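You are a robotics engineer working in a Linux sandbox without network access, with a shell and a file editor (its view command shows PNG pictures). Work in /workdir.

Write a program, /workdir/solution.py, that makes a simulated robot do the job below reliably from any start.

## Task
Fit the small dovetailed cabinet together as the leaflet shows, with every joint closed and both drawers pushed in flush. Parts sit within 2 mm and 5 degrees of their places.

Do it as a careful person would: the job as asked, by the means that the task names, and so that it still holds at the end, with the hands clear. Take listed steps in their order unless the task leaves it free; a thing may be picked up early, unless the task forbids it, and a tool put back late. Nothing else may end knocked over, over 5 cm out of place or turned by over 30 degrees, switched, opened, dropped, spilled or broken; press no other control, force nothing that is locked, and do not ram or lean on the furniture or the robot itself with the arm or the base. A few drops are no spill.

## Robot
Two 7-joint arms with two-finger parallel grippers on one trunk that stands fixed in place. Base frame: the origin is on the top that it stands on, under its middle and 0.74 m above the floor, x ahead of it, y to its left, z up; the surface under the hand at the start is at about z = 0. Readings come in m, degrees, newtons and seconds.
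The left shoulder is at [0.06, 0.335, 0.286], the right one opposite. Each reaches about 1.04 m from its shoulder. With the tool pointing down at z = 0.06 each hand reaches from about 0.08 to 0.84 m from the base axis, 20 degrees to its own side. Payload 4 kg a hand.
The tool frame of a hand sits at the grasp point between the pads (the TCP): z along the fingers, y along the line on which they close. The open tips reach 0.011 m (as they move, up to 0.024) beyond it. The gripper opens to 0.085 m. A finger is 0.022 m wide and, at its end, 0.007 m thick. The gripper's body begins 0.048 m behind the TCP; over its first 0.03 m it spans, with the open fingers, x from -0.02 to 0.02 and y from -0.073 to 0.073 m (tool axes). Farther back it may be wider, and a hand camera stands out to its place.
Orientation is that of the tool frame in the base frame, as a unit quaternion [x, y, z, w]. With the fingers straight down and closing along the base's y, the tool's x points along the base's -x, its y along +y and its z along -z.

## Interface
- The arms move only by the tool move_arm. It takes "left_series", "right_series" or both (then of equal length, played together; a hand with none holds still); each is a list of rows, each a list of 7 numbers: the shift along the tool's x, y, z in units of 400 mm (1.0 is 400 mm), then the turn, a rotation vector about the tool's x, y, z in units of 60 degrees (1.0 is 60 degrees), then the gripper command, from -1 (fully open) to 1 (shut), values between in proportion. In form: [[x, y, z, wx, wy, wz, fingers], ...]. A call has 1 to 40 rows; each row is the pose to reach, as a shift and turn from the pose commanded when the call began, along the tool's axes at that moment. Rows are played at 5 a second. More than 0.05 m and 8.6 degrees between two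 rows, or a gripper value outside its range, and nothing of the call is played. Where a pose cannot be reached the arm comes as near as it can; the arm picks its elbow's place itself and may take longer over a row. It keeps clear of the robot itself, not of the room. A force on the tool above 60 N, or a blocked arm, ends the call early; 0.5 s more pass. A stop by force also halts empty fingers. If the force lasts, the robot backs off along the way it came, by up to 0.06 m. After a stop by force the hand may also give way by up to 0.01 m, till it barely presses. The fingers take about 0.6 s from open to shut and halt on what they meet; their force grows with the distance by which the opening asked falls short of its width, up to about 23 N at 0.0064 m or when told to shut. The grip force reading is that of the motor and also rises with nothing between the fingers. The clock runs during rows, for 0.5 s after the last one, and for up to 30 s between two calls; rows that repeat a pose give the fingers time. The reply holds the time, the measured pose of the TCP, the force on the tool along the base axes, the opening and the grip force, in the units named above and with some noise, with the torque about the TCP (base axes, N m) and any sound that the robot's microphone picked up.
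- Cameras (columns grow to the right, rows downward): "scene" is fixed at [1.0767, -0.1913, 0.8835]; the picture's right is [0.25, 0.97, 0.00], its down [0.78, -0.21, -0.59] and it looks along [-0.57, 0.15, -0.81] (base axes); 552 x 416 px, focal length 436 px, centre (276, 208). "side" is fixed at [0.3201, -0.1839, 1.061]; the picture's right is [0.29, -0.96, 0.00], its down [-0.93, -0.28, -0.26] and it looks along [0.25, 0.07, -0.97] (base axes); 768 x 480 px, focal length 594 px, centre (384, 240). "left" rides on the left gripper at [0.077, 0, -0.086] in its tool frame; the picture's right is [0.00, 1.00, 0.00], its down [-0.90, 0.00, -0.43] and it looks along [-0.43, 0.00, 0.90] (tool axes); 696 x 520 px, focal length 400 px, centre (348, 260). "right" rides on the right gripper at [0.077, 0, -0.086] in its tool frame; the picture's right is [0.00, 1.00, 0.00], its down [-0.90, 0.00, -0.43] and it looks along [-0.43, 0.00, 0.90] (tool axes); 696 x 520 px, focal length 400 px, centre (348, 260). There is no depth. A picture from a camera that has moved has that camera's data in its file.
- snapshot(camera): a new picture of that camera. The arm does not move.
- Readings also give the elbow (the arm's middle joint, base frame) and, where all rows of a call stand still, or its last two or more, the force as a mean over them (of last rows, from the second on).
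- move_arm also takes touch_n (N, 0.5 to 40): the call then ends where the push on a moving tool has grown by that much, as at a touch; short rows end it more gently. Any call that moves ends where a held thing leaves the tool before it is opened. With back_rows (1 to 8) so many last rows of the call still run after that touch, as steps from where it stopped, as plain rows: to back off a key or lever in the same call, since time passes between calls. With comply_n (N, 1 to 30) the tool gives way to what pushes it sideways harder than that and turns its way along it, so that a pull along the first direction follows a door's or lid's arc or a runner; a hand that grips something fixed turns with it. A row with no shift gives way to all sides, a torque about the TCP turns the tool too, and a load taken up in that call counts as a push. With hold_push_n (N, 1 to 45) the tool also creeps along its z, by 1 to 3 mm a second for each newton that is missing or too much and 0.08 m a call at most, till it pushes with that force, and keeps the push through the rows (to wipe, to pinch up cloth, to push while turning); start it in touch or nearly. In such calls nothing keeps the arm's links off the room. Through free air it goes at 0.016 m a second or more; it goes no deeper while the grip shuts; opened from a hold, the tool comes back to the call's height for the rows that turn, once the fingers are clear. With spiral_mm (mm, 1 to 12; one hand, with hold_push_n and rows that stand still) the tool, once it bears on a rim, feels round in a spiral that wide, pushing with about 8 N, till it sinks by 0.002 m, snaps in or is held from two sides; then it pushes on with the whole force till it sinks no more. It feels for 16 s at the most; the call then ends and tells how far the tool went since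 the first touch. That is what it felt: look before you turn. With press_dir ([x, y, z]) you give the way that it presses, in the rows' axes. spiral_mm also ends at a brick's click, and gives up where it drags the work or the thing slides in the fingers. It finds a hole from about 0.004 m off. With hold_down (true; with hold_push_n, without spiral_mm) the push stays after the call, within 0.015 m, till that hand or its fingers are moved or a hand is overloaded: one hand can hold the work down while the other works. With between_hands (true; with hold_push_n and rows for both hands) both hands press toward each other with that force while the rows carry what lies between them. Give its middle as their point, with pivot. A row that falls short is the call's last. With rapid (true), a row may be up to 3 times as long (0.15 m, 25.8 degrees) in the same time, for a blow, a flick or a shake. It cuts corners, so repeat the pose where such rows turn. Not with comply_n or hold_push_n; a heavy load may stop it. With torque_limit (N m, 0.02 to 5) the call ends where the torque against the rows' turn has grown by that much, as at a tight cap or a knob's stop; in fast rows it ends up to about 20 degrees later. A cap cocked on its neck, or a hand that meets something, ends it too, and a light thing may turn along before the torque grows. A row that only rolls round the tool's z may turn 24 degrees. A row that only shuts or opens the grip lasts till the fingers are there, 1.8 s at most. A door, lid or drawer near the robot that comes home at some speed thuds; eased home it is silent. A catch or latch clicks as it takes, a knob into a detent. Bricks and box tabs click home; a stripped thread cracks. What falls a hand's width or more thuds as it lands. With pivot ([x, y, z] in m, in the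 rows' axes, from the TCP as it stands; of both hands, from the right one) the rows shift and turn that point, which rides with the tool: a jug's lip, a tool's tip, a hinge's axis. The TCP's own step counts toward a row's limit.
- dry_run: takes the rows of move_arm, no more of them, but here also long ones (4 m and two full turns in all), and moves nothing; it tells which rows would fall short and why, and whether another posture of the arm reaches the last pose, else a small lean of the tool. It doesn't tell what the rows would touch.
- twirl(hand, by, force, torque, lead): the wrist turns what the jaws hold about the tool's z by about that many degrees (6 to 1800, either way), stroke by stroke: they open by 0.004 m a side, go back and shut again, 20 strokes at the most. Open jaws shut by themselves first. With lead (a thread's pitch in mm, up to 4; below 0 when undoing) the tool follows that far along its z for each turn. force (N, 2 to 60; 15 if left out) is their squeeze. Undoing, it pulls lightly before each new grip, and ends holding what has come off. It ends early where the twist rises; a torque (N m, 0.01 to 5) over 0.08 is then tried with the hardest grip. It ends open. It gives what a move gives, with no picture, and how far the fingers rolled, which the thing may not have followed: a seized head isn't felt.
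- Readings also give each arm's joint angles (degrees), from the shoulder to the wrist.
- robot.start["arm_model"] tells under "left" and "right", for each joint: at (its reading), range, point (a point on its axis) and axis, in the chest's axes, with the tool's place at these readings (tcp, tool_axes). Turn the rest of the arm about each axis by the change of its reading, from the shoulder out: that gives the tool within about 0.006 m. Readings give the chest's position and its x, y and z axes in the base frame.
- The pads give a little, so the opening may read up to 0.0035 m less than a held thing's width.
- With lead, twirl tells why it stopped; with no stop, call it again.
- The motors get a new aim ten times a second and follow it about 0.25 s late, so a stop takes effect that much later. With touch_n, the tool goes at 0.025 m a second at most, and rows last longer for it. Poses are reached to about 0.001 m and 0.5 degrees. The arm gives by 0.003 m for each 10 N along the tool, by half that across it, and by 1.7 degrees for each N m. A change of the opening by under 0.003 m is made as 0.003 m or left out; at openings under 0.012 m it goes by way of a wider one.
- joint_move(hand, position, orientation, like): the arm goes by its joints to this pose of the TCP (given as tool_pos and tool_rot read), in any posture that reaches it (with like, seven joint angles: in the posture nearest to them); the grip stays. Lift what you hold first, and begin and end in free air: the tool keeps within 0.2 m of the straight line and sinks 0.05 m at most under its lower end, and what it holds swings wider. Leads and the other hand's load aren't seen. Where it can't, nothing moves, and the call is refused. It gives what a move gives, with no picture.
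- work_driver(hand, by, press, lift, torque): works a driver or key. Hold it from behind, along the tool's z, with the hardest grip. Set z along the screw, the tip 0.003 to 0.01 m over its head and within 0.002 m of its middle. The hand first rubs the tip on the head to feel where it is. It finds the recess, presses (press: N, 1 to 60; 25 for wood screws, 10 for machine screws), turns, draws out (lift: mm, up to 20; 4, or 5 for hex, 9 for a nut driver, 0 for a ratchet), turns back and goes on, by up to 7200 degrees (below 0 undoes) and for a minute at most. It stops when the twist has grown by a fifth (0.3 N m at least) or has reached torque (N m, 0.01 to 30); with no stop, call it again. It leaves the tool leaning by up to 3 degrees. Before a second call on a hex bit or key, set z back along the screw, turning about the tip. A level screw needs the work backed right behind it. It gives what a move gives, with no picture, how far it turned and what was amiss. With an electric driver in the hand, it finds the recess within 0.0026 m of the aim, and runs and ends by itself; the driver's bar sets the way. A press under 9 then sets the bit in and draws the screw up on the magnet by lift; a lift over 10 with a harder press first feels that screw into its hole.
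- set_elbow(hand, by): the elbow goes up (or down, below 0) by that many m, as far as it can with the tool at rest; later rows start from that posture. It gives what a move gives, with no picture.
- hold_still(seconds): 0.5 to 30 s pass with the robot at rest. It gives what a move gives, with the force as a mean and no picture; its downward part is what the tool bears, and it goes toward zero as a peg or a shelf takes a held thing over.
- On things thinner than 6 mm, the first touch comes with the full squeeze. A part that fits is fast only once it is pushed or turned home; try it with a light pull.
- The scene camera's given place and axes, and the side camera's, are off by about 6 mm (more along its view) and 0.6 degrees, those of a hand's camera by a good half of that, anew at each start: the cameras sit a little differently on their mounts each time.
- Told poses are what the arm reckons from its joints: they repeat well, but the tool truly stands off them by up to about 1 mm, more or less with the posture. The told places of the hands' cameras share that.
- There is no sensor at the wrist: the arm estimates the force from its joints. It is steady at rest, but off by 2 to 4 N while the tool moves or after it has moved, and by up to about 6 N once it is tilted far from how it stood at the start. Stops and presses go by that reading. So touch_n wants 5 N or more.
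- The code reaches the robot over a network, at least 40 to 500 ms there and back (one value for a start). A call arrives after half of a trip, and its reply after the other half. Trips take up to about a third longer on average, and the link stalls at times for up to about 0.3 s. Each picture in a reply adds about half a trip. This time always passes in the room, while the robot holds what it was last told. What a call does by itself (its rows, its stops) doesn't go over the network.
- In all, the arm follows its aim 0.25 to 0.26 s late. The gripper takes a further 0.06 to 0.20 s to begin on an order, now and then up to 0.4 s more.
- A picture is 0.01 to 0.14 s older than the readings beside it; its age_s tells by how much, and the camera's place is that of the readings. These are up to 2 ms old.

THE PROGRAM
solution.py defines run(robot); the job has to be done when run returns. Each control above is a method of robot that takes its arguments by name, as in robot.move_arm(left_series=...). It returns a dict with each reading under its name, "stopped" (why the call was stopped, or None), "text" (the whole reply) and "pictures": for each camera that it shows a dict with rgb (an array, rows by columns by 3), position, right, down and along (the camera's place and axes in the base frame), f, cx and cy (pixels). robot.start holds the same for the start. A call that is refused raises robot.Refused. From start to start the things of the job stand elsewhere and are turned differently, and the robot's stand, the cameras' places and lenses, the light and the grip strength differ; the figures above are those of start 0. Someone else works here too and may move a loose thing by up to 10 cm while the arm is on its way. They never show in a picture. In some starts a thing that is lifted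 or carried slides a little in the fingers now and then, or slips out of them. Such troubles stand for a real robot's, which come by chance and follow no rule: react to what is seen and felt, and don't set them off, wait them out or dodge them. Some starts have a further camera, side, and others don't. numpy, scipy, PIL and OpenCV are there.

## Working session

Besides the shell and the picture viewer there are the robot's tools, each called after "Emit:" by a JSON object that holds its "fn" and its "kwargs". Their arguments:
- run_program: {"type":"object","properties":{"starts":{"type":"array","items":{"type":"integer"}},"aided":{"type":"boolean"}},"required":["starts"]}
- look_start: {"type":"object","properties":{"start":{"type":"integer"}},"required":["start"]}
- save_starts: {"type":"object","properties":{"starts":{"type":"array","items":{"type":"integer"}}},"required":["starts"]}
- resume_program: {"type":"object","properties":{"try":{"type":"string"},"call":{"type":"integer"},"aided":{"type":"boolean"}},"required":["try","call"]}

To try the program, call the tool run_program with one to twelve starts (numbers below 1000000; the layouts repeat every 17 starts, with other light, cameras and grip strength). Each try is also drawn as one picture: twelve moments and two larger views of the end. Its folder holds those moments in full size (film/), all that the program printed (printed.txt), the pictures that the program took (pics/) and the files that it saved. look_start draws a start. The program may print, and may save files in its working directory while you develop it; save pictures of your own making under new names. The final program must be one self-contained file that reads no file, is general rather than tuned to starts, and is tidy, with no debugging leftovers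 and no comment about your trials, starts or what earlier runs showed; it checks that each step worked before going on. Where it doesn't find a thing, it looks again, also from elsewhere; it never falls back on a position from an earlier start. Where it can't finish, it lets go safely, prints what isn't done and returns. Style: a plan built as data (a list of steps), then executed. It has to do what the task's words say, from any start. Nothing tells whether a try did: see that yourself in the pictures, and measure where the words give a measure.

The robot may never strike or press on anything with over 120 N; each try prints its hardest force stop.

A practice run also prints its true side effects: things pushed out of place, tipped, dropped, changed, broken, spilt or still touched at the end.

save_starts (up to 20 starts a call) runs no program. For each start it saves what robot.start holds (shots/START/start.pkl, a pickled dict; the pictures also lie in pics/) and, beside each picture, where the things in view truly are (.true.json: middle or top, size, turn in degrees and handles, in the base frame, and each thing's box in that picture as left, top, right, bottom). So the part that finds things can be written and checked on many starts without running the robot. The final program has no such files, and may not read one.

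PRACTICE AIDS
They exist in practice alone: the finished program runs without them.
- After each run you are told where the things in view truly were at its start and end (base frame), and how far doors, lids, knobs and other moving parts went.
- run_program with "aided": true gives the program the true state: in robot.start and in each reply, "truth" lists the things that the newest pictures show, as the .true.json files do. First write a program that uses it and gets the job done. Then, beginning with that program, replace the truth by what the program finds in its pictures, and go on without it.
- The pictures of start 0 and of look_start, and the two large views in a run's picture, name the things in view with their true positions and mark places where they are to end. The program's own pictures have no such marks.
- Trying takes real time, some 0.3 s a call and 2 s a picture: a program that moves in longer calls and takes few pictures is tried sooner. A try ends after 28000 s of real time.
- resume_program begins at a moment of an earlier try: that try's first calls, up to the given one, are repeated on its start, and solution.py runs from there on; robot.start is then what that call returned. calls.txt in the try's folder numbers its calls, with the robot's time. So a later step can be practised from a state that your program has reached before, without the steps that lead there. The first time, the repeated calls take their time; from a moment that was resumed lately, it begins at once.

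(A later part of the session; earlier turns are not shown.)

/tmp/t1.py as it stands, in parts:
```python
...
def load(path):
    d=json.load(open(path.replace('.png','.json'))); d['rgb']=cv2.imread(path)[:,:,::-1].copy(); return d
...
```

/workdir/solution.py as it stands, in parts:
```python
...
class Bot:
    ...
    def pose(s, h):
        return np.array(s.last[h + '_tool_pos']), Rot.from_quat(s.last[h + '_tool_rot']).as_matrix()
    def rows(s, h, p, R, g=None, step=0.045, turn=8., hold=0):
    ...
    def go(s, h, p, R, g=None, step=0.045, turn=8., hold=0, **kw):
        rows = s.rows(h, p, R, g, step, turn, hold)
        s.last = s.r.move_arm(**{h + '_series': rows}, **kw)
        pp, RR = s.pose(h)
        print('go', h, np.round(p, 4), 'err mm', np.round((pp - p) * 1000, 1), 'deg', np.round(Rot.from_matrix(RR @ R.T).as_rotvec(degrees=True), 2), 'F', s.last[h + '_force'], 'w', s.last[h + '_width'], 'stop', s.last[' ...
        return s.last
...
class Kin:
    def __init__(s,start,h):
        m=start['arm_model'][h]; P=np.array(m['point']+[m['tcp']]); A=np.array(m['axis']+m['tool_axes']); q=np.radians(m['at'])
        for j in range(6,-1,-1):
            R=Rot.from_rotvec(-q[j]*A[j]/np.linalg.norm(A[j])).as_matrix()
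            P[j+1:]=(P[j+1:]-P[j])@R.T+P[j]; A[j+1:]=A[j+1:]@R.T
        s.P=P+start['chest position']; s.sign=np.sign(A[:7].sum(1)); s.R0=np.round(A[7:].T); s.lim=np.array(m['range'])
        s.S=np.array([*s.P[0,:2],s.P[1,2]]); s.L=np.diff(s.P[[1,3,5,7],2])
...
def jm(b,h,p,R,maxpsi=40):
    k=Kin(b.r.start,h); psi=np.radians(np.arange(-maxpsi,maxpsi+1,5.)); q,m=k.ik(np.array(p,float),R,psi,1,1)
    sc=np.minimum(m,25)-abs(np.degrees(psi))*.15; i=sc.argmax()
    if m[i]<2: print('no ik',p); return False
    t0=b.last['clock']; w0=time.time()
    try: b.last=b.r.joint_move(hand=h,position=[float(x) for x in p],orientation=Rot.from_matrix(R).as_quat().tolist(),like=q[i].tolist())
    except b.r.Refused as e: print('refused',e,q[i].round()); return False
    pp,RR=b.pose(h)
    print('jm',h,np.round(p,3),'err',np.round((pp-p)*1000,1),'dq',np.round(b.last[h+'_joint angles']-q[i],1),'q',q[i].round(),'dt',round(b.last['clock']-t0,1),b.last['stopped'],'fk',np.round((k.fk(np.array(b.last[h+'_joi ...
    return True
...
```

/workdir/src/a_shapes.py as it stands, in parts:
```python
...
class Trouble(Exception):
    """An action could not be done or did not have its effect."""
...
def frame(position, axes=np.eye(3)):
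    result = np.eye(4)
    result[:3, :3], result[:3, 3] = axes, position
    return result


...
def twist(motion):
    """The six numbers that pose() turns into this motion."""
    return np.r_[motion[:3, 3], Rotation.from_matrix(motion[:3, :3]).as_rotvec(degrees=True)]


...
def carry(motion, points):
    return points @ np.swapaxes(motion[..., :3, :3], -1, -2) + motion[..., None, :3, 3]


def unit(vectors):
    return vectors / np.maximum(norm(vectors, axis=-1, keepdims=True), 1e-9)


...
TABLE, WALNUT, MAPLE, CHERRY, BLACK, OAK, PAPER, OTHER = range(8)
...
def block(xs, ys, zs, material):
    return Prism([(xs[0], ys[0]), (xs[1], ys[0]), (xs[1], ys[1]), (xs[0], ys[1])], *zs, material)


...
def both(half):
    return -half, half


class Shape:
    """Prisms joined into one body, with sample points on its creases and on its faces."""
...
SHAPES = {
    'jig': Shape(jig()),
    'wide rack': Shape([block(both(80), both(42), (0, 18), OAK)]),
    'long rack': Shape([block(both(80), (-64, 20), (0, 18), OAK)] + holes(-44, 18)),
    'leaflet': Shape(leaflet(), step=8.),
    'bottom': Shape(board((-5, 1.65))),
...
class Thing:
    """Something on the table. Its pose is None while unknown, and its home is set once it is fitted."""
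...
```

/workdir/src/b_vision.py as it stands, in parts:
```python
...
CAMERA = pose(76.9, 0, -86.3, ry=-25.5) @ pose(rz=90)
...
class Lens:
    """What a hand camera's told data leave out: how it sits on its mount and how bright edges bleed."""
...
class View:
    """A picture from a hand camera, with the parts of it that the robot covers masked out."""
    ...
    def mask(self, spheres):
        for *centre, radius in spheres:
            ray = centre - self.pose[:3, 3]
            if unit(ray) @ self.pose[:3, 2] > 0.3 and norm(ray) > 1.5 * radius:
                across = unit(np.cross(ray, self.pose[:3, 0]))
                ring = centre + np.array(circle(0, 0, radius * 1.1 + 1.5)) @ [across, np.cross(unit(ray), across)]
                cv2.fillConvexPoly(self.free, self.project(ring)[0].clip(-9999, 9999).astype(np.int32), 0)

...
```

```bash
cd /workdir; cat > src/c_arms.py <<'E'
# ----------------------------------------------------------------------------------- arms

FULL_OPENING = 85.
PARKED = np.array([0., -5, 0, 60, 0, 60, 0])
SWIVELS = np.array(list(itertools.product(np.arange(-90, 91, 10), both(1), both(1))), float).T
MAST = np.array([(0, 0, 25, 62), (0, 0, 60, 55), (50, 0, 85, 30), (-50, 0, 85, 35), (-100, 0, 85, 35), (-130, 0, 850, 130)]
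                + [(*point, 26) for point in np.linspace((-10, 0, 84), (-155, 0, 690), 20)], float)


def fingertip(width):
    """How far the tips reach beyond the tool point at this opening."""
    return 11 + 57.15 * (np.sqrt(1 - (width / 114.3 - 0.103) ** 2) - 0.767)


def hand_spheres(width):
    """The hand as spheres (x, y, z, radius) in the tool frame."""
    tip, pad = fingertip(width), width / 2
    finger = [(x, pad + 3.3, tip - back, 3.3) for x in (-7.7, -2.6, 2.6, 7.7) for back in (3.3, 9)]
    finger += [(x, pad + 6.3, tip - back, 6.3) for x in both(4.7) for back in (12, 19, 26, 33)]
    finger += [(x, pad + 24, tip - 47, 10) for x in both(5)]
    finger += [(x, *point, 8) for x in (-11.5, 0, 11.5) for point in np.linspace((pad + 8, tip - 42), (13, -80), 4)]
    finger += [(0, *point, 15) for point in np.linspace((pad + 24, tip - 55), (52 + width / 8, -66 - width / 5), 3)]
    body = [(0, y, -68, 20) for y in (-20, 0, 20)] + [(0, 0, z, 41) for z in (-125, -160, -200, -240)]
    body += [(-42, y, z, 19) for y in both(8) for z in (-95, -112)] + [(83, 0, -100, 24), (55, 0, -117, 14)]
    body += [(62, y, -156, 26) for y in both(22)]
    return np.array(finger + [(x, -y, z, radius) for x, y, z, radius in finger] + body)


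def placed(motion, spheres):
    centres = carry(motion, spheres[:, :3])
    return np.concatenate([centres, np.broadcast_to(spheres[:, 3:], centres.shape[:-1] + (1,))], axis=-1)


def clearance(spheres, things, balls=()):
    """For each row of spheres, its least distance from the table, the things and further spheres."""
    centres, radii = spheres[..., :3], spheres[..., 3]
    least = centres[..., 2] - radii
    for thing in things:
        local = carry(inv(thing.pose), centres)
        near = norm(local - local.clip(thing.shape.low, thing.shape.high), axis=-1) - radii < 60
        local, boxes = local[near][:, None], thing.shape.boxes
        beyond = np.maximum(boxes[:, 0] - local, local - boxes[:, 1])
        distance = norm(beyond.clip(0, None), axis=-1) + beyond.max(-1).clip(None, 0)
        least[near] = np.minimum(least[near], distance.min(1, initial=99) - radii[near])
    if len(balls):
        distance, index = cKDTree(balls[:, :3]).query(centres, k=3)
        least = np.minimum(least, (distance - balls[index, 3]).min(-1) - radii)
    return least.min(-1)


def spin(axis, angles):
    """Rotations about a coordinate axis by angles in radians."""
    i, j = (axis + 1) % 3, (axis + 2) % 3
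    result = np.zeros(np.shape(angles) + (3, 3))
    result[..., axis, axis] = 1
    result[..., i, i] = result[..., j, j] = np.cos(angles)
    result[..., j, i], result[..., i, j] = np.sin(angles), -np.sin(angles)
    return result


class Linkage:
    """Forward and inverse kinematics of an arm whose joints roll and pitch by turns."""

    def __init__(self, model, chest):
        points, axes = 1000 * np.array(model['point'] + [model['tcp']]), unit(np.array(model['axis'] + model['tool_axes']))
        for joint in range(6, -1, -1):
            back = Rotation.from_rotvec(-model['at'][joint] * axes[joint], degrees=True).as_matrix()
            points[joint + 1:] = (points[joint + 1:] - points[joint]) @ back.T + points[joint]
            axes[joint + 1:] = axes[joint + 1:] @ back.T
        self.points, self.limits = points + 1000 * np.array(chest), np.array(model['range'])
        self.signs, self.tool_axes = np.sign(axes[:7].sum(1)), np.round(axes[7:].T)
        self.shoulder = np.r_[self.points[0, :2], self.points[1, 2]]
        self.lengths = np.diff(self.points[1::2, 2])

    def forward(self, postures):
        """The joints' places and the tool's pose."""
        angles, axes = np.radians(postures) * self.signs, np.eye(3)
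        places = [np.broadcast_to(self.points[0], angles.shape[:-1] + (3,))]
        for joint, link in enumerate(np.diff(self.points, axis=0)):
            axes = axes @ spin(2 - joint % 2, angles[..., joint])
            places.append(places[-1] + axes @ link)
        tool = np.zeros(angles.shape[:-1] + (4, 4))
        tool[..., :3, :3], tool[..., :3, 3], tool[..., 3, 3] = axes @ self.tool_axes, places[-1], 1
        return np.stack(places, axis=-2), tool

    def inverse(self, tool):
        """A posture for each entry of SWIVELS, and how far each stays from its nearest joint limit."""
        swivel, shoulder_flip, wrist_flip = np.radians(SWIVELS[0])[:, None], SWIVELS[1], SWIVELS[2]
        upper, fore, hand = self.lengths
        aim = np.tile(tool[:3, 3], (len(swivel), 1))
        for _ in range(5):
            reach = aim - hand * tool[:3, 2] - self.shoulder
            span = norm(reach, axis=1, keepdims=True).clip(upper - fore + 10, upper + fore - 0.1)
            ahead = unit(reach)
            aside = unit(np.cross(Z, ahead))
            share = (upper ** 2 + span ** 2 - fore ** 2) / (2 * upper * span)
            up = share * ahead + np.sqrt(1 - share ** 2) * (np.cos(swivel) * np.cross(ahead, aside) + np.sin(swivel) * aside)
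            angles = [np.arctan2(shoulder_flip * up[:, 1], shoulder_flip * up[:, 0]), shoulder_flip * np.arccos(up[:, 2])]
            axes = spin(2, angles[0]) @ spin(1, angles[1])
            out = np.einsum('nji,nj->ni', axes, unit(span * ahead - upper * up))
            angles += [np.arctan2(out[:, 1], out[:, 0]), np.arccos(out[:, 2])]
            rest = np.swapaxes(axes @ spin(2, angles[2]) @ spin(1, angles[3]), 1, 2) @ tool[:3, :3] @ self.tool_axes.T
            angles += [np.arctan2(wrist_flip * rest[:, 1, 2], wrist_flip * rest[:, 0, 2]),
                       wrist_flip * np.arccos(rest[:, 2, 2].clip(-1, 1)),
                       np.arctan2(wrist_flip * rest[:, 2, 1], -wrist_flip * rest[:, 2, 0])]
            postures = np.degrees(np.stack(angles, axis=1)) * self.signs
            miss = tool[:3, 3] - self.forward(postures)[0][:, -1]
            aim += miss
        room = np.minimum(postures - self.limits[:, 0], self.limits[:, 1] - postures) * (1, 2, 1, 2, 1, 2, 1)
        return postures, np.where(norm(miss, axis=1) < 2, room.min(1), -99)

    def spheres(self, postures):
        """The moving links as spheres, somewhat too large since the elbow's place is only nearly known."""
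        places = self.forward(postures)[0]
        shoulder, elbow, wrist = places[..., 1, :], places[..., 3, :], places[..., 5, :]
        centres = np.concatenate([np.linspace(shoulder, elbow, 8, axis=-2)[..., 2:, :],
                                  np.linspace(elbow, wrist, 6, axis=-2)[..., 1:, :]], axis=-2)
        return np.insert(centres, 3, 66, axis=-1)

    @property
    def column(self):
        return np.array([(*self.shoulder[:2], height, 50) for height in range(20, 240, 36)])


class Arm:
    """One arm with its gripper and camera."""

    def __init__(self, cell, name):
        self.cell, self.name, self.lens = cell, name, Lens()
        self.linkage = Linkage(cell.reading['arm_model'][name], cell.reading['chest position'])
        self.opening, self.correction = FULL_OPENING, np.zeros(3)
        self.held = self.grip = None

    def read(self, what):
        return np.array(self.cell.reading[f'{self.name}_{what}'], float)

    @property
    def posture(self):
        return self.read('joint angles')

    @property
    def width(self):
        return 1000 * float(self.read('width'))

    @property
    def pose(self):
        return frame(1000 * self.read('tool_pos') + self.correction, Rotation.from_quat(self.read('tool_rot')).as_matrix())

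    @property
    def spheres(self):
        return np.vstack([self.linkage.spheres(self.posture), placed(self.pose, hand_spheres(self.width))])

    def call(self, control, **arguments):
        """Use a control of the robot; returns why it stopped early, if it did."""
        try:
            self.cell.reading = getattr(self.cell.robot, control)(**arguments)
        except self.cell.robot.Refused as refusal:
            raise Trouble(f'the {self.name} arm refused {control}: {refusal}') from refusal
        if self.held:
            self.held.pose = self.pose @ self.grip
        return self.cell.reading['stopped']

    def look(self):
        view = View(self.cell.robot.snapshot(camera=self.name)['pictures'][self.name], self.lens)
        view.hand = view.told @ inv(CAMERA)
        self.correction = view.hand[:3, 3] - 1000 * self.read('tool_pos')
        view.mask(np.vstack([self.spheres, self.cell.rest_of_robot(self)]))
        if self.held:
            self.held.pose = view.hand @ self.grip
        return view

    def shift(self, motion, step=20., turn=6., **options):
        """Move straight by a motion given in the tool frame, by at most step and turn in each row."""
        change = twist(motion)
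        count = int(np.ceil(max(norm(change[:3]) / step, norm(change[3:]) / turn)).clip(1, 40))
        fingers = 1 - 2 * self.opening / FULL_OPENING
        rows = [[*(change * row / count / np.repeat((400, 60), 3)).tolist(), fingers] for row in range(1, count + 1)]
        return self.call('move_arm', **{f'{self.name}_series': rows}, **options)

    def line(self, goal, **options):
        return self.shift(inv(self.pose) @ goal, **options)

    def fingers(self, opening):
        self.opening = float(np.clip(opening, 0, FULL_OPENING))
        self.shift(np.eye(4))

    def body(self, width, load=None):
        """The hand and what it holds, given as (thing, grip), as spheres in the tool frame."""
        spheres = hand_spheres(width)
        if load:
            points = carry(load[1], np.vstack([load[0].shape.edge[::4], load[0].shape.face[::6]]))
            spheres = np.vstack([spheres, np.insert(points, 3, 0, axis=1)])
        return spheres

    def room(self, postures, body, without=None):
        """The clearance of the whole arm in each posture."""
        spheres = np.concatenate([self.linkage.spheres(postures), placed(self.linkage.forward(postures)[1], body)], axis=-2)
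        return clearance(spheres, self.cell.obstacles(without), self.cell.rest_of_robot(self))

    def stance(self, poses, start=None):
        """The easiest posture at the first pose from which the arm can go straight through the others, and its cost."""
        postures, room = (np.array(values) for values in zip(*map(self.linkage.inverse, poses)))
        room, jump = room.min(0), abs(np.diff(postures, axis=0)).max((0, 2), initial=0)
        way = abs(postures[0] - (self.posture if start is None else start))
        bend = abs(postures[..., [3, 5]]).min((0, 2))
        costs = (0.25 * abs(SWIVELS[0]) + 0.06 * way.max(1) + 0.02 * way.sum(1) + 0.1 * jump
                 + (25 - room).clip(0, None) + (30 - bend).clip(0, None))
        usable = np.flatnonzero((room > 7) & (jump < 50) & (bend > 12))
        for index in usable[costs[usable].argsort()]:
            links = self.linkage.spheres(postures[:, index])
            if clearance(links, self.cell.obstacles(), self.cell.rest_of_robot(self)).min() > 0:
                return postures[0, index], costs[index]
        return None, np.inf

    def route(self, goal):
        """Postures that lead to the goal with nothing in the way, by up to two stops higher up."""
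        body = self.body(max(self.width, self.opening), self.held and (self.held, self.grip))
        start = self.posture
        wanted = np.minimum(self.room(np.array([start, goal]), body, self.held) - 2, 18)
        nodes = [start, goal]
        for share, lift in itertools.product((0, 0.5, 1), (0.08, 0.16, 0.3, 0.6, 1)):
            nodes.append(start + share * (goal - start))
            nodes[-1][1::2] += lift * (PARKED - nodes[-1])[1::2]
        known = {}

        def clear(a, b):
            if (a, b) not in known:
                shares = np.linspace(0, 1, int(abs(nodes[b] - nodes[a]).max() / 1.5) + 3)
                postures = nodes[a] + shares[:, None] * (nodes[b] - nodes[a])
                tools = self.linkage.forward(np.vstack([nodes[:2], postures]))[1][:, :3, 3]
                needed = (wanted + 0.2 * norm(tools[2:, None] - tools[:2], axis=2)).min(1).clip(None, 18)
                known[a, b] = (self.room(postures, body, self.held) > needed).all()
            return known[a, b]

        paths = [(0, *stops, 1) for count in range(3) for stops in itertools.permutations(range(2, len(nodes)), count)]
        for path in sorted(paths, key=lambda path: sum(10 + norm(nodes[a] - nodes[b]) for a, b in zip(path, path[1:]))):
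            if all(map(clear, path, path[1:])):
                return [nodes[index] for index in path[1:]]
        raise Trouble(f'the {self.name} arm has no free way')

    def travel(self, goal):
        for posture in self.route(goal):
            if abs(posture - self.posture).max() < 0.5:
                continue
            tool = self.linkage.forward(posture)[1]
            stop = self.call('joint_move', hand=self.name, position=(tool[:3, 3] / 1000).tolist(), like=posture.tolist(),
                             orientation=Rotation.from_matrix(tool[:3, :3]).as_quat().tolist())
            if stop:
                raise Trouble(f'the {self.name} arm was stopped on its way: {stop}')

    def park(self):
        if abs(self.posture - PARKED)[:6].max() > 10:
            self.travel(np.r_[PARKED[:6], self.posture[6].clip(-160, 160)])

    def viewpoint(self, target, distances, elevations, headings):
        """The easiest posture that aims the camera at the target, and its cost; earlier choices are preferred."""
        body, best = self.body(self.opening, self.held and (self.held, self.grip)), (None, np.inf)
        for (far, distance), (low, elevation), heading in itertools.product(enumerate(distances), enumerate(elevations), headings):
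            if 12 * (far + low) > best[1]:
                continue
            tool = frame(target) @ pose(rz=heading) @ pose(ry=90 + elevation) @ pose(z=-distance, rz=90) @ inv(CAMERA)
            if clearance(placed(tool, body), self.cell.obstacles(self.held), self.cell.rest_of_robot(self)) > 18:
                posture, cost = self.stance([tool])
                best = min(best, (posture, cost + 12 * (far + low)), key=lambda choice: choice[1])
        return best

    def look_at(self, target, distances=(200, 260, 340), elevations=(60, 48, 72, 36), headings=range(0, 360, 30)):
        posture, _ = self.viewpoint(target, distances, elevations, headings)
        if posture is None:
            raise Trouble(f'the {self.name} camera cannot be aimed at {np.round(target)}')
        self.travel(posture)
        return self.look()


E
cat > dev/x1.py <<'E'
import os, time, pickle
np.set_printoptions(suppress=True, precision=2, linewidth=220)
SHAPES['wall'] = Shape([block(both(1500), (0, 500), (0, 1500), OTHER)], step=400.)
class Cell:
    def __init__(s, robot):
        s.robot, s.reading = robot, robot.start
        s.arms = [Arm(s, 'left'), Arm(s, 'right')]
        s.things = []; s.walls = []
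    def obstacles(s, without=None): return [t for t in s.things + s.walls if t is not without and t.pose is not None]
    def rest_of_robot(s, arm):
        return np.vstack([MAST] + [a.linkage.column for a in s.arms] + [a.spheres for a in s.arms if a is not arm])
NAMES = {'back panel': 'back panel', 'cabinet bottom': 'bottom', 'cabinet handle': 'handle', 'cabinet side': 'side', 'cabinet top': 'top', 'divider': 'divider', 'leaflet': 'leaflet', 'small drawer': 'drawer'}
def from_truth(cell):
    for t in cell.reading['truth']:
        T = pose(*(1000 * np.array(t['centre'])), rz=t['yaw'])
        if t['tilt'] > 170: T = T @ pose(rx=180)
        elif t['tilt'] > 20: T = T @ pose(rx=t['tilt'])
        cell.things.append(Thing(NAMES[t['name']], T))
    J = [t for t in cell.things if t.kind == 'bottom'][0].pose @ pose(z=-14)
    cell.things += [Thing('jig', J), Thing('wide rack', J @ pose(-230, -80)), Thing('long rack', J @ pose(-230, 72))]
    cell.walls = [Thing('wall', J @ pose(y=425))]
_call = Arm.call
def call(s, control, **a):
    t0 = s.cell.reading['clock']; w0 = time.time()
    r = _call(s, control, **a)
    print('  ', s.name, control, {k: v for k, v in a.items() if k not in ('left_series', 'right_series', 'hand', 'position', 'orientation', 'like')}, 'p', s.pose[:3, 3], 'q', s.posture.round(), 'dq %.0f' % abs(s.posture - a['like']).max() if 'like' in a else '', 'F', s.read('force'), 'w %.1f' % s.width, 'dt %.1f' % (s.cell.reading['clock'] - t0), r or '')
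    return r
Arm.call = call
def run(robot):
    cell = Cell(robot); from_truth(cell); L, R = cell.arms
    out = []
    L.park()
    for arm, y in ((R, -150), (L, 150)):
        for x in (250, 550):
            try: v = arm.look_at(np.array([x, y, 0.]), (560, 620), (80, 68))
            except Trouble as e: print(e); continue
            out.append((arm.name, {k: getattr(v, k) for k in ('told', 'focal', 'middle', 'free')}, (v.rgb * 255).round().astype(np.uint8)))
        J = cell.things[-3]
        for x in (0, -230):
            try: v = arm.look_at(carry(J.pose, np.array([[x, 0, 20.]]))[0], (240, 300))
            except Trouble as e: print(e); continue
            out.append((arm.name, {k: getattr(v, k) for k in ('told', 'focal', 'middle', 'free')}, (v.rgb * 255).round().astype(np.uint8)))
        if arm is R: arm.park()
    pickle.dump((out, [(t.kind, t.pose) for t in cell.things]), open('survey.pkl', 'wb'))
E
cat src/a_shapes.py src/b_vision.py src/c_arms.py dev/x1.py > solution.py; python3 -c "
import solution,pickle
d=pickle.load(open('shots/3/start.pkl','rb'))
class R: start=d
c=solution.Cell(R); print(c.arms[0].pose, c.arms[0].linkage.forward(c.arms[0].posture)[1])
"
```

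```text
[[ -1.    0.    0.  413. ]
 [  0.    1.    0.  201.5]
 [  0.    0.   -1.  288.7]
 [  0.    0.    0.    1. ]] [[ -1.    -0.     0.   413.12]
 [ -0.     1.    -0.   201.5 ]
 [ -0.    -0.    -1.   289.29]
 [  0.     0.     0.     1.  ]]
```

Emit:
{"fn": "run_program", "kwargs": {"starts": [1,8], "aided": true}}

```text
start 1: the program ran to its end; ended at 42 s after 21 calls; force stops 0; side effects: none; picture: runs/008_start1/film.png
truly, at the start (base frame, m): cabinet top middle [0.015, -0.149, 0.005], turned -123.0 degrees; cabinet side middle [0.115, 0.255, 0.036], turned 90.0 degrees; small drawer middle [0.384, -0.295, 0.02], turned 138.0 degrees; cabinet side middle [0.115, 0.145, 0.036], turned -90.0 degrees; small drawer middle [0.186, -0.167, 0.02], turned 70.0 degrees; divider middle [0.115, 0.2, 0.029], turned -90.0 degrees; back panel middle [0.267, 0.2, 0.028], turned -90.0 degrees; cabinet handle middle [0.222, 0.09, 0.015], turned -165.0 degrees; leaflet middle [0.499, 0.002, 0.133], turned -97.0 degrees; cabinet bottom middle [0.195, -0.03, 0.014], turned -90.0 degrees
truly, at the end (base frame, m): cabinet top middle [0.015, -0.149, 0.005], turned -123.0 degrees; cabinet side middle [0.115, 0.255, 0.036], turned 90.0 degrees; small drawer middle [0.384, -0.295, 0.02], turned 138.0 degrees; cabinet side middle [0.115, 0.145, 0.036], turned -90.0 degrees; small drawer middle [0.186, -0.167, 0.02], turned 70.0 degrees; divider middle [0.115, 0.2, 0.029], turned -90.0 degrees; back panel middle [0.267, 0.2, 0.028], turned -90.0 degrees; cabinet handle middle [0.222, 0.09, 0.015], turned -165.0 degrees; cabinet bottom middle [0.195, -0.03, 0.014], turned -90.0 degrees; leaflet middle [0.499, 0.002, 0.133], turned -97.0 degrees
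   left joint_move {} p [550.3 107.6 642.3] q [ 24.   1.  -1.  66.   2.  62. 129.] dq 3 F [-0.7 -0.6 -1.6] w 85.3 dt 2.7 
   left joint_move {} p [561.1 329.  753.9] q [  3.  -5.   3.  61.   0.  60. 129.] dq 3 F [-2.1 -1.4 -2.6] w 85.3 dt 1.9 
   right joint_move {} p [ 273.  -189.6  447.8] q [  48.   -5.   -2.   88.   15.  103. -108.] dq 2 F [ 0.9 -1.8 -1.4] w 85.3 dt 3.1 
   right joint_move {} p [ 481.21 -270.61  427.86] q [  12.   18.    2.   63.    2.  101. -129.] dq 3 F [-2.   0.8 -0.3] w 85.3 dt 2.8 
   right joint_move {} p [494.83 -38.53 534.96] q [  29.    3.   -4.   74.   -2.   64. -120.] dq 5 F [-0.5 -0.5  0.9] w 85.3 dt 3.1 
   right joint_move {} p [212.83 -62.33 146.76] q [  55.   13.   -1.  127.   -6.   38. -111.] dq 1 F [-1.3 -0.1  0.3] w 85.3 dt 3.2 
   right joint_move {} p [213.66 168.73 147.24] q [  71.   35.   -0.   88.   -4.   54. -128.] dq 0 F [-0.9 -0.8 -0.6] w 85.3 dt 2.9 
   right joint_move {} p [462.39 -31.8  754.79] q [  38.   -5.    2.   60.   -2.   61. -128.] dq 3 F [-1.6  1.7 -0.1] w 85.3 dt 3.0 
   right joint_move {} p [ 560.89 -330.4   754.09] q [   3.   -5.    3.   60.    1.   60. -129.] dq 3 F [-0.6  2.   0.3] w 85.3 dt 2.3 
   left joint_move {} p [210.5 127.1 447.6] q [ 34.  -5.  -2.  88. -14. 104. 112.] dq 2 F [ 1.3 -1.1 -0.5] w 85.3 dt 3.9 
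   left joint_move {} p [430.34  80.36 428.61] q [ 32.  20.   0.  59.  -3. 102. 118.] dq 0 F [-0.5 -0.1 -0.6] w 85.3 dt 3.1 
   left joint_move {} p [156.48 -30.72 148.56] q [ 76.  20.  -2. 115.   8.  44.  96.] dq 2 F [ 1.8 -1.4 -0.3] w 85.3 dt 4.1 
   left joint_move {} p [212.18 168.68 148.55] q [ 47.   7.  -0. 135.   2.  42.  11.] dq 1 F [ 1.1 -1.5 -0.5] w 85.3 dt 5.5

start 8: the program crashed; ended at 0 s after 0 calls; force stops 0; side effects: none; picture: runs/008_start8/film.png
truly, at the start (base frame, m): cabinet top middle [0.936, -0.066, 0.005], turned -99.0 degrees; cabinet side middle [0.295, -0.085, 0.036], turned 180.0 degrees; small drawer middle [0.551, 0.087, 0.02], turned 11.0 degrees; cabinet side middle [0.405, -0.085, 0.036], turned 0.0 degrees; small drawer middle [0.718, 0.022, 0.02], turned 77.0 degrees; divider middle [0.35, -0.085, 0.029], turned 0.0 degrees; back panel middle [0.35, 0.067, 0.028], turned 0.0 degrees; cabinet handle middle [0.451, -0.097, 0.015], turned -70.0 degrees; leaflet middle [0.691, 0.285, 0.133], turned -12.0 degrees; cabinet bottom middle [0.58, -0.005, 0.014], turned 0.0 degrees
truly, at the end (base frame, m): cabinet top middle [0.936, -0.066, 0.005], turned -99.0 degrees; cabinet side middle [0.295, -0.085, 0.036], turned 180.0 degrees; small drawer middle [0.551, 0.087, 0.02], turned 11.0 degrees; cabinet side middle [0.405, -0.085, 0.036], turned 0.0 degrees; small drawer middle [0.718, 0.022, 0.02], turned 77.0 degrees; divider middle [0.35, -0.085, 0.029], turned 0.0 degrees; back panel middle [0.35, 0.067, 0.028], turned 0.0 degrees; cabinet handle middle [0.451, -0.097, 0.015], turned -70.0 degrees; leaflet middle [0.691, 0.285, 0.133], turned -12.0 degrees; cabinet bottom middle [0.58,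 -0.005, 0.014], turned 0.0 degrees
Traceback (most recent call last):
  File "solution.py", line 712, in run
    L.park()
    ~~~~~~^^
  File "solution.py", line 659, in park
    self.travel(np.r_[PARKED[:6], self.posture[6].clip(-160, 160)])
    ~~~~~~~~~~~^^^^^^^^^^^^^^^^^^^^^^^^^^^^^^^^^^^^^^^^^^^^^^^^^^^^
  File "solution.py", line 648, in travel
    for posture in self.route(goal):
                   ~~~~~~~~~~^^^^^^
  File "solution.py", line 645, in route
    raise Trouble(f'the {self.name} arm has no free way')
<run_path>.Trouble: the left arm has no free way
```

```bash
cd /workdir; python3 - <<'E'
s=open('src/c_arms.py').read()
old=s[s.index("    def park(self):"):s.index("    def viewpoint(")]
new='''    def park(self):
        """Raise the arm out of the other one's way, turned aside as far as a wall demands."""
        if self.pose[2, 3] < 700:
            postures = np.array([(swing, *PARKED[1:6], self.posture[6].clip(-160, 160)) for swing in (0, 12, -12, 25, -25)])
            self.travel(postures[self.room(postures, self.body(self.opening), self.held).clip(None, 12).argmax()])

'''
open('src/c_arms.py','w').write(s.replace(old,new))
s=open('dev/x1.py').read()
s=s.replace("    r = _call(s, control, **a)\n","    r = _call(s, control, **a)\n    if control == 'joint_move' and not r and abs(s.posture - a['like']).max() < 6: return r\n")
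open('dev/x1.py','w').write(s)
E
cat src/a_shapes.py src/b_vision.py src/c_arms.py dev/x1.py > solution.py
```

```text
(no output)
```

Emit:
{"fn": "run_program", "kwargs": {"starts": [8,17,19,20,21,23,24,27,29,31,32,33], "aided": true}}

```text
start 8: the program crashed; ended at 0 s after 0 calls; force stops 0; side effects: none; picture: runs/009_start8/film.png
truly, at the start (base frame, m): cabinet top middle [0.936, -0.066, 0.005], turned -99.0 degrees; cabinet side middle [0.295, -0.085, 0.036], turned 180.0 degrees; small drawer middle [0.551, 0.087, 0.02], turned 11.0 degrees; cabinet side middle [0.405, -0.085, 0.036], turned 0.0 degrees; small drawer middle [0.718, 0.022, 0.02], turned 77.0 degrees; divider middle [0.35, -0.085, 0.029], turned 0.0 degrees; back panel middle [0.35, 0.067, 0.028], turned 0.0 degrees; cabinet handle middle [0.451, -0.097, 0.015], turned -70.0 degrees; leaflet middle [0.691, 0.285, 0.133], turned -12.0 degrees; cabinet bottom middle [0.58, -0.005, 0.014], turned 0.0 degrees
truly, at the end (base frame, m): cabinet top middle [0.936, -0.066, 0.005], turned -99.0 degrees; cabinet side middle [0.295, -0.085, 0.036], turned 180.0 degrees; small drawer middle [0.551, 0.087, 0.02], turned 11.0 degrees; cabinet side middle [0.405, -0.085, 0.036], turned 0.0 degrees; small drawer middle [0.718, 0.022, 0.02], turned 77.0 degrees; divider middle [0.35, -0.085, 0.029], turned 0.0 degrees; back panel middle [0.35, 0.067, 0.028], turned 0.0 degrees; cabinet handle middle [0.451, -0.097, 0.015], turned -70.0 degrees; leaflet middle [0.691, 0.285, 0.133], turned -12.0 degrees; cabinet bottom middle [0.58, -0.005, 0.014], turned 0.0 degrees
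Traceback (most recent call last):
  File "solution.py", line 715, in run
    L.park()
    ~~~~~~^^
  File "solution.py", line 661, in park
    self.travel(postures[self.room(postures, self.body(self.opening), self.held).clip(None, 12).argmax()])
    ~~~~~~~~~~~^^^^^^^^^^^^^^^^^^^^^^^^^^^^^^^^^^^^^^^^^^^^^^^^^^^^^^^^^^^^^^^^^^^^^^^^^^^^^^^^^^^^^^^^^^^
  File "solution.py", line 648, in travel
    for posture in self.route(goal):
                   ~~~~~~~~~~^^^^^^
  File "solution.py", line 645, in route
    raise Trouble(f'the {self.name} arm has no free way')
<run_path>.Trouble: the left arm has no free way

start 17: the program ran to its end; ended at 32 s after 18 calls; force stops 0; side effects: none; picture: runs/009_start17/film.png
truly, at the start (base frame, m): cabinet top middle [0.632, 0.143, 0.005], turned 161.0 degrees; cabinet side middle [0.245, -0.035, 0.036], turned 180.0 degrees; small drawer middle [0.639, -0.089, 0.02], turned 141.0 degrees; cabinet side middle [0.355, -0.035, 0.036], turned 0.0 degrees; small drawer middle [0.809, -0.162, 0.02], turned 99.0 degrees; divider middle [0.3, -0.035, 0.029], turned 0.0 degrees; back panel middle [0.3, 0.117, 0.028], turned 0.0 degrees; cabinet handle middle [0.198, 0.071, 0.015], turned -100.0 degrees; leaflet middle [0.58, 0.358, 0.133], turned 3.0 degrees; cabinet bottom middle [0.53, 0.045, 0.014], turned 0.0 degrees
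truly, at the end (base frame, m): cabinet top middle [0.632, 0.143, 0.005], turned 161.0 degrees; cabinet side middle [0.245, -0.035, 0.036], turned 180.0 degrees; small drawer middle [0.639, -0.089, 0.02], turned 141.0 degrees; cabinet side middle [0.355, -0.035, 0.036], turned 0.0 degrees; small drawer middle [0.809, -0.162, 0.02], turned 99.0 degrees; divider middle [0.3, -0.035, 0.029], turned 0.0 degrees; back panel middle [0.3, 0.117, 0.028], turned 0.0 degrees; cabinet handle middle [0.198, 0.071, 0.015], turned -100.0 degrees; cabinet bottom middle [0.53, 0.045, 0.014], turned 0.0 degrees; leaflet middle [0.58, 0.358, 0.133], turned 3.0 degrees

start 19: the program ran to its end; ended at 32 s after 18 calls; force stops 0; side effects: none; picture: runs/009_start19/film.png
truly, at the start (base frame, m): cabinet top middle [0.387, -0.19, 0.005], turned 30.0 degrees; cabinet side middle [0.215, 0.255, 0.036], turned 90.0 degrees; small drawer middle [0.171, -0.126, 0.02], turned -110.0 degrees; cabinet side middle [0.215, 0.145, 0.036], turned -90.0 degrees; small drawer middle [0.457, -0.307, 0.02], turned -17.0 degrees; divider middle [0.215, 0.2, 0.029], turned -90.0 degrees; back panel middle [0.367, 0.2, 0.028], turned -90.0 degrees; cabinet handle middle [0.276, 0.333, 0.015], turned -65.0 degrees; leaflet middle [0.607, -0.152, 0.133], turned -90.0 degrees; cabinet bottom middle [0.295, -0.03, 0.014], turned -90.0 degrees
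truly, at the end (base frame, m): cabinet top middle [0.387, -0.19, 0.005], turned 30.0 degrees; cabinet side middle [0.215, 0.255, 0.036], turned 90.0 degrees; small drawer middle [0.171, -0.126, 0.02], turned -110.0 degrees; cabinet side middle [0.215, 0.145, 0.036], turned -90.0 degrees; small drawer middle [0.457, -0.307, 0.02], turned -17.0 degrees; divider middle [0.215, 0.2, 0.029], turned -90.0 degrees; back panel middle [0.367, 0.2, 0.028], turned -90.0 degrees; cabinet handle middle [0.276, 0.333, 0.015], turned -65.0 degrees; cabinet bottom middle [0.295, -0.03, 0.014], turned -90.0 degrees; leaflet middle [0.607, -0.152, 0.133], turned -90.0 degrees
   left joint_move {} p [209.5 126.9 447.4] q [ 29.  -5.  -6.  88. -15. 104. 112.] dq 7 F [-0.8 -0.5  0.7] w 85.3 dt 3.0

start 20: the program ran to its end; ended at 37 s after 18 calls; force stops 0; side effects: none; picture: runs/009_start20/film.png
truly, at the start (base frame, m): cabinet top middle [0.075, -0.189, 0.005], turned 118.0 degrees; cabinet side middle [0.215, 0.255, 0.036], turned 90.0 degrees; small drawer middle [0.17, 0.007, 0.02], turned -40.0 degrees; cabinet side middle [0.215, 0.145, 0.036], turned -90.0 degrees; small drawer middle [0.389, 0.055, 0.02], turned -146.0 degrees; divider middle [0.215, 0.2, 0.029], turned -90.0 degrees; back panel middle [0.367, 0.2, 0.028], turned -90.0 degrees; cabinet handle middle [0.151, 0.171, 0.015], turned -68.0 degrees; leaflet middle [0.612, 0.007, 0.133], turned -85.0 degrees; cabinet bottom middle [0.295, -0.03, 0.014], turned -90.0 degrees
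truly, at the end (base frame, m): cabinet top middle [0.075, -0.189, 0.005], turned 118.0 degrees; cabinet side middle [0.215, 0.255, 0.036], turned 90.0 degrees; small drawer middle [0.17, 0.007, 0.02], turned -40.0 degrees; cabinet side middle [0.215, 0.145, 0.036], turned -90.0 degrees; small drawer middle [0.389, 0.055, 0.02], turned -146.0 degrees; divider middle [0.215, 0.2, 0.029], turned -90.0 degrees; back panel middle [0.367, 0.2, 0.028], turned -90.0 degrees; cabinet handle middle [0.151, 0.171, 0.015], turned -68.0 degrees; cabinet bottom middle [0.295, -0.03, 0.014], turned -90.0 degrees; leaflet middle [0.612, 0.007, 0.133], turned -85.0 degrees

start 21: the program ran to its end; ended at 35 s after 18 calls; force stops 0; side effects: none; picture: runs/009_start21/film.png
truly, at the start (base frame, m): cabinet top middle [0.158, -0.051, 0.005], turned -112.0 degrees; cabinet side middle [0.215, 0.305, 0.036], turned 90.0 degrees; small drawer middle [0.431, 0.109, 0.02], turned 135.0 degrees; cabinet side middle [0.215, 0.195, 0.036], turned -90.0 degrees; small drawer middle [0.378, -0.169, 0.02], turned 71.0 degrees; divider middle [0.215, 0.25, 0.029], turned -90.0 degrees; back panel middle [0.367, 0.25, 0.028], turned -90.0 degrees; cabinet handle middle [0.221, 0.381, 0.015], turned 81.0 degrees; cabinet bottom middle [0.295, 0.02, 0.014], turned -90.0 degrees; leaflet middle [0.623, -0.098, 0.133], turned -90.0 degrees
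truly, at the end (base frame, m): cabinet top middle [0.158, -0.051, 0.005], turned -112.0 degrees; cabinet side middle [0.215, 0.305, 0.036], turned 90.0 degrees; small drawer middle [0.431, 0.109, 0.02], turned 135.0 degrees; cabinet side middle [0.215, 0.195, 0.036], turned -90.0 degrees; small drawer middle [0.378, -0.169, 0.02], turned 71.0 degrees; divider middle [0.215, 0.25, 0.029], turned -90.0 degrees; back panel middle [0.367, 0.25, 0.028], turned -90.0 degrees; cabinet handle middle [0.221, 0.381, 0.015], turned 81.0 degrees; cabinet bottom middle [0.295, 0.02, 0.014], turned -90.0 degrees; leaflet middle [0.623, -0.098, 0.133], turned -90.0 degrees

start 23: the program ran to its end; ended at 34 s after 18 calls; force stops 0; side effects: none; picture: runs/009_start23/film.png
truly, at the start (base frame, m): cabinet top middle [0.352, -0.079, 0.005], turned -160.0 degrees; cabinet side middle [0.215, 0.355, 0.036], turned 90.0 degrees; small drawer middle [0.085, -0.183, 0.02], turned -138.0 degrees; cabinet side middle [0.215, 0.245, 0.036], turned -90.0 degrees; small drawer middle [0.201, -0.214, 0.02], turned -178.0 degrees; divider middle [0.215, 0.3, 0.029], turned -90.0 degrees; back panel middle [0.367, 0.3, 0.028], turned -90.0 degrees; cabinet handle middle [0.177, 0.019, 0.015], turned -22.0 degrees; leaflet middle [0.581, 0.095, 0.133], turned -88.0 degrees; cabinet bottom middle [0.295, 0.07, 0.014], turned -90.0 degrees
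truly, at the end (base frame, m): cabinet top middle [0.352, -0.079, 0.005], turned -160.0 degrees; cabinet side middle [0.215, 0.355, 0.036], turned 90.0 degrees; small drawer middle [0.085, -0.183, 0.02], turned -138.0 degrees; cabinet side middle [0.215, 0.245, 0.036], turned -90.0 degrees; small drawer middle [0.201, -0.214, 0.02], turned -178.0 degrees; divider middle [0.215, 0.3, 0.029], turned -90.0 degrees; back panel middle [0.367, 0.3, 0.028], turned -90.0 degrees; cabinet handle middle [0.177, 0.019, 0.015], turned -22.0 degrees; cabinet bottom middle [0.295, 0.07, 0.014], turned -90.0 degrees; leaflet middle [0.581, 0.095, 0.133], turned -88.0 degrees

start 24: the program ran to its end; ended at 36 s after 18 calls; force stops 0; side effects: none; picture: runs/009_start24/film.png
truly, at the start (base frame, m): cabinet top middle [0.206, -0.044, 0.005], turned -151.0 degrees; cabinet side middle [0.755, 0.035, 0.036], turned 0.0 degrees; small drawer middle [0.29, -0.16, 0.02], turned -71.0 degrees; cabinet side middle [0.645, 0.035, 0.036], turned -180.0 degrees; small drawer middle [0.223, 0.136, 0.02], turned -152.0 degrees; divider middle [0.7, 0.035, 0.029], turned -180.0 degrees; back panel middle [0.7, -0.117, 0.028], turned -180.0 degrees; cabinet handle middle [0.631, 0.107, 0.015], turned 171.0 degrees; leaflet middle [0.59, -0.329, 0.133], turned -179.0 degrees; cabinet bottom middle [0.47, -0.045, 0.014], turned -180.0 degrees
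truly, at the end (base frame, m): cabinet top middle [0.206, -0.044, 0.005], turned -151.0 degrees; cabinet side middle [0.755, 0.035, 0.036], turned 0.0 degrees; small drawer middle [0.29, -0.16, 0.02], turned -71.0 degrees; cabinet side middle [0.645, 0.035, 0.036], turned -180.0 degrees; small drawer middle [0.223, 0.136, 0.02], turned -152.0 degrees; divider middle [0.7, 0.035, 0.029], turned -180.0 degrees; back panel middle [0.7, -0.117, 0.028], turned -180.0 degrees; cabinet handle middle [0.631, 0.107, 0.015], turned 171.0 degrees; cabinet bottom middle [0.47, -0.045, 0.014], turned -180.0 degrees; leaflet middle [0.59, -0.329, 0.133], turned -179.0 degrees

start 27: the program ran to its end; ended at 33 s after 18 calls; force stops 0; side effects: none; picture: runs/009_start27/film.png
truly, at the start (base frame, m): cabinet top middle [0.392, -0.115, 0.005], turned 85.0 degrees; cabinet side middle [0.215, 0.255, 0.036], turned 90.0 degrees; small drawer middle [0.305, -0.245, 0.02], turned 146.0 degrees; cabinet side middle [0.215, 0.145, 0.036], turned -90.0 degrees; small drawer middle [0.183, -0.261, 0.02], turned 114.0 degrees; divider middle [0.215, 0.2, 0.029], turned -90.0 degrees; back panel middle [0.367, 0.2, 0.028], turned -90.0 degrees; cabinet handle middle [0.163, -0.091, 0.015], turned 151.0 degrees; leaflet middle [0.601, -0.054, 0.133], turned -91.0 degrees; cabinet bottom middle [0.295, -0.03, 0.014], turned -90.0 degrees
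truly, at the end (base frame, m): cabinet top middle [0.392, -0.115, 0.005], turned 85.0 degrees; cabinet side middle [0.215, 0.255, 0.036], turned 90.0 degrees; small drawer middle [0.305, -0.245, 0.02], turned 146.0 degrees; cabinet side middle [0.215, 0.145, 0.036], turned -90.0 degrees; small drawer middle [0.183, -0.261, 0.02], turned 114.0 degrees; divider middle [0.215, 0.2, 0.029], turned -90.0 degrees; back panel middle [0.367, 0.2, 0.028], turned -90.0 degrees; cabinet handle middle [0.163, -0.091, 0.015], turned 151.0 degrees; cabinet bottom middle [0.295, -0.03, 0.014], turned -90.0 degrees; leaflet middle [0.601, -0.054, 0.133], turned -91.0 degrees

start 29: the program crashed; ended at 0 s after 0 calls; force stops 0; side effects: none; picture: runs/009_start29/film.png
truly, at the start (base frame, m): cabinet top middle [0.648, -0.142, 0.005], turned 14.0 degrees; cabinet side middle [0.295, -0.085, 0.036], turned 180.0 degrees; small drawer middle [0.826, -0.177, 0.02], turned 163.0 degrees; cabinet side middle [0.405, -0.085, 0.036], turned 0.0 degrees; small drawer middle [0.602, 0.135, 0.02], turned -156.0 degrees; divider middle [0.35, -0.085, 0.029], turned 0.0 degrees; back panel middle [0.35, 0.067, 0.028], turned 0.0 degrees; cabinet handle middle [0.582, -0.098, 0.015], turned -6.0 degrees; leaflet middle [0.625, 0.319, 0.133], turned 1.0 degrees; cabinet bottom middle [0.58, -0.005, 0.014], turned 0.0 degrees
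truly, at the end (base frame, m): cabinet top middle [0.648, -0.142, 0.005], turned 14.0 degrees; cabinet side middle [0.295, -0.085, 0.036], turned 180.0 degrees; small drawer middle [0.826, -0.177, 0.02], turned 163.0 degrees; cabinet side middle [0.405, -0.085, 0.036], turned 0.0 degrees; small drawer middle [0.602, 0.135, 0.02], turned -156.0 degrees; divider middle [0.35, -0.085, 0.029], turned 0.0 degrees; back panel middle [0.35, 0.067, 0.028], turned 0.0 degrees; cabinet handle middle [0.582, -0.098, 0.015], turned -6.0 degrees; leaflet middle [0.625, 0.319, 0.133], turned 1.0 degrees; cabinet bottom middle [0.58, -0.005, 0.014], turned 0.0 degrees
Traceback (most recent call last):
  File "solution.py", line 715, in run
    L.park()
    ~~~~~~^^
  File "solution.py", line 661, in park
    self.travel(postures[self.room(postures, self.body(self.opening), self.held).clip(None, 12).argmax()])
    ~~~~~~~~~~~^^^^^^^^^^^^^^^^^^^^^^^^^^^^^^^^^^^^^^^^^^^^^^^^^^^^^^^^^^^^^^^^^^^^^^^^^^^^^^^^^^^^^^^^^^^
  File "solution.py", line 648, in travel
    for posture in self.route(goal):
                   ~~~~~~~~~~^^^^^^
  File "solution.py", line 645, in route
    raise Trouble(f'the {self.name} arm has no free way')
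<run_path>.Trouble: the left arm has no free way

start 31: the program ran to its end; ended at 41 s after 19 calls; force stops 0; side effects: none; picture: runs/009_start31/film.png
truly, at the start (base frame, m): cabinet top middle [0.118, -0.128, 0.005], turned -119.0 degrees; cabinet side middle [0.165, 0.255, 0.036], turned 90.0 degrees; small drawer middle [0.338, -0.22, 0.02], turned 99.0 degrees; cabinet side middle [0.165, 0.145, 0.036], turned -90.0 degrees; small drawer middle [0.184, -0.267, 0.02], turned -96.0 degrees; divider middle [0.165, 0.2, 0.029], turned -90.0 degrees; back panel middle [0.317, 0.2, 0.028], turned -90.0 degrees; cabinet handle middle [0.087, -0.095, 0.015], turned -113.0 degrees; leaflet middle [0.546, -0.076, 0.133], turned -98.0 degrees; cabinet bottom middle [0.245, -0.03, 0.014], turned -90.0 degrees
truly, at the end (base frame, m): cabinet top middle [0.118, -0.128, 0.005], turned -119.0 degrees; cabinet side middle [0.165, 0.255, 0.036], turned 90.0 degrees; small drawer middle [0.338, -0.22, 0.02], turned 99.0 degrees; cabinet side middle [0.165, 0.145, 0.036], turned -90.0 degrees; small drawer middle [0.184, -0.267, 0.02], turned -96.0 degrees; divider middle [0.165, 0.2, 0.029], turned -90.0 degrees; back panel middle [0.317, 0.2, 0.028], turned -90.0 degrees; cabinet handle middle [0.087, -0.095, 0.015], turned -113.0 degrees; cabinet bottom middle [0.245, -0.03, 0.014], turned -90.0 degrees; leaflet middle [0.546, -0.076, 0.133], turned -98.0 degrees

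start 32: the program ran to its end; ended at 43 s after 20 calls; force stops 0; side effects: none; picture: runs/009_start32/film.png
truly, at the start (base frame, m): cabinet top middle [0.341, -0.29, 0.005], turned -176.0 degrees; cabinet side middle [0.165, 0.255, 0.036], turned 90.0 degrees; small drawer middle [0.345, 0.053, 0.02], turned 99.0 degrees; cabinet side middle [0.165, 0.145, 0.036], turned -90.0 degrees; small drawer middle [0.111, 0.049, 0.02], turned 96.0 degrees; divider middle [0.165, 0.2, 0.029], turned -90.0 degrees; back panel middle [0.317, 0.2, 0.028], turned -90.0 degrees; cabinet handle middle [0.394, 0.161, 0.015], turned -85.0 degrees; leaflet middle [0.562, 0.002, 0.133], turned -87.0 degrees; cabinet bottom middle [0.245, -0.03, 0.014], turned -90.0 degrees
truly, at the end (base frame, m): cabinet top middle [0.341, -0.29, 0.005], turned -176.0 degrees; cabinet side middle [0.165, 0.255, 0.036], turned 90.0 degrees; small drawer middle [0.345, 0.053, 0.02], turned 99.0 degrees; cabinet side middle [0.165, 0.145, 0.036], turned -90.0 degrees; small drawer middle [0.111, 0.049, 0.02], turned 96.0 degrees; divider middle [0.165, 0.2, 0.029], turned -90.0 degrees; back panel middle [0.317, 0.2, 0.028], turned -90.0 degrees; cabinet handle middle [0.394, 0.161, 0.015], turned -85.0 degrees; cabinet bottom middle [0.245, -0.03, 0.014], turned -90.0 degrees; leaflet middle [0.562, 0.002, 0.133], turned -87.0 degrees
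   left joint_move {} p [210.2 126.3 447.3] q [ 30.  -5.  -6.  88. -15. 104. 112.] dq 6 F [ 1.5 -1.3 -0.3] w 85.1 dt 4.1

start 33: the program ran to its end; ended at 38 s after 18 calls; force stops 0; side effects: none; picture: runs/009_start33/film.png
truly, at the start (base frame, m): cabinet top middle [0.319, -0.148, 0.005], turned -1.0 degrees; cabinet side middle [0.265, 0.355, 0.036], turned 90.0 degrees; small drawer middle [0.244, -0.32, 0.02], turned -127.0 degrees; cabinet side middle [0.265, 0.245, 0.036], turned -90.0 degrees; small drawer middle [0.181, -0.22, 0.02], turned -55.0 degrees; divider middle [0.265, 0.3, 0.029], turned -90.0 degrees; back panel middle [0.417, 0.3, 0.028], turned -90.0 degrees; cabinet handle middle [0.43, 0.017, 0.009], turned -53.0 degrees; leaflet middle [0.644, 0.032, 0.133], turned -100.0 degrees; cabinet bottom middle [0.345, 0.07, 0.014], turned -90.0 degrees
truly, at the end (base frame, m): cabinet top middle [0.319, -0.148, 0.005], turned -1.0 degrees; cabinet side middle [0.265, 0.355, 0.036], turned 90.0 degrees; small drawer middle [0.244, -0.32, 0.02], turned -127.0 degrees; cabinet side middle [0.265, 0.245, 0.036], turned -90.0 degrees; small drawer middle [0.181, -0.22, 0.02], turned -55.0 degrees; divider middle [0.265, 0.3, 0.029], turned -90.0 degrees; back panel middle [0.417, 0.3, 0.028], turned -90.0 degrees; cabinet handle middle [0.43, 0.017, 0.009], turned -53.0 degrees; cabinet bottom middle [0.345, 0.07, 0.014], turned -90.0 degrees; leaflet middle [0.644, 0.032, 0.133], turned -100.0 degrees
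   right joint_move {} p [ 209.9 -126.8  447.7] q [ -79.    7. -121.   86.   -9.  102.  105.] dq 7 F [-0.5 -0.1 -1. ] w 85.3 dt 3.1
```

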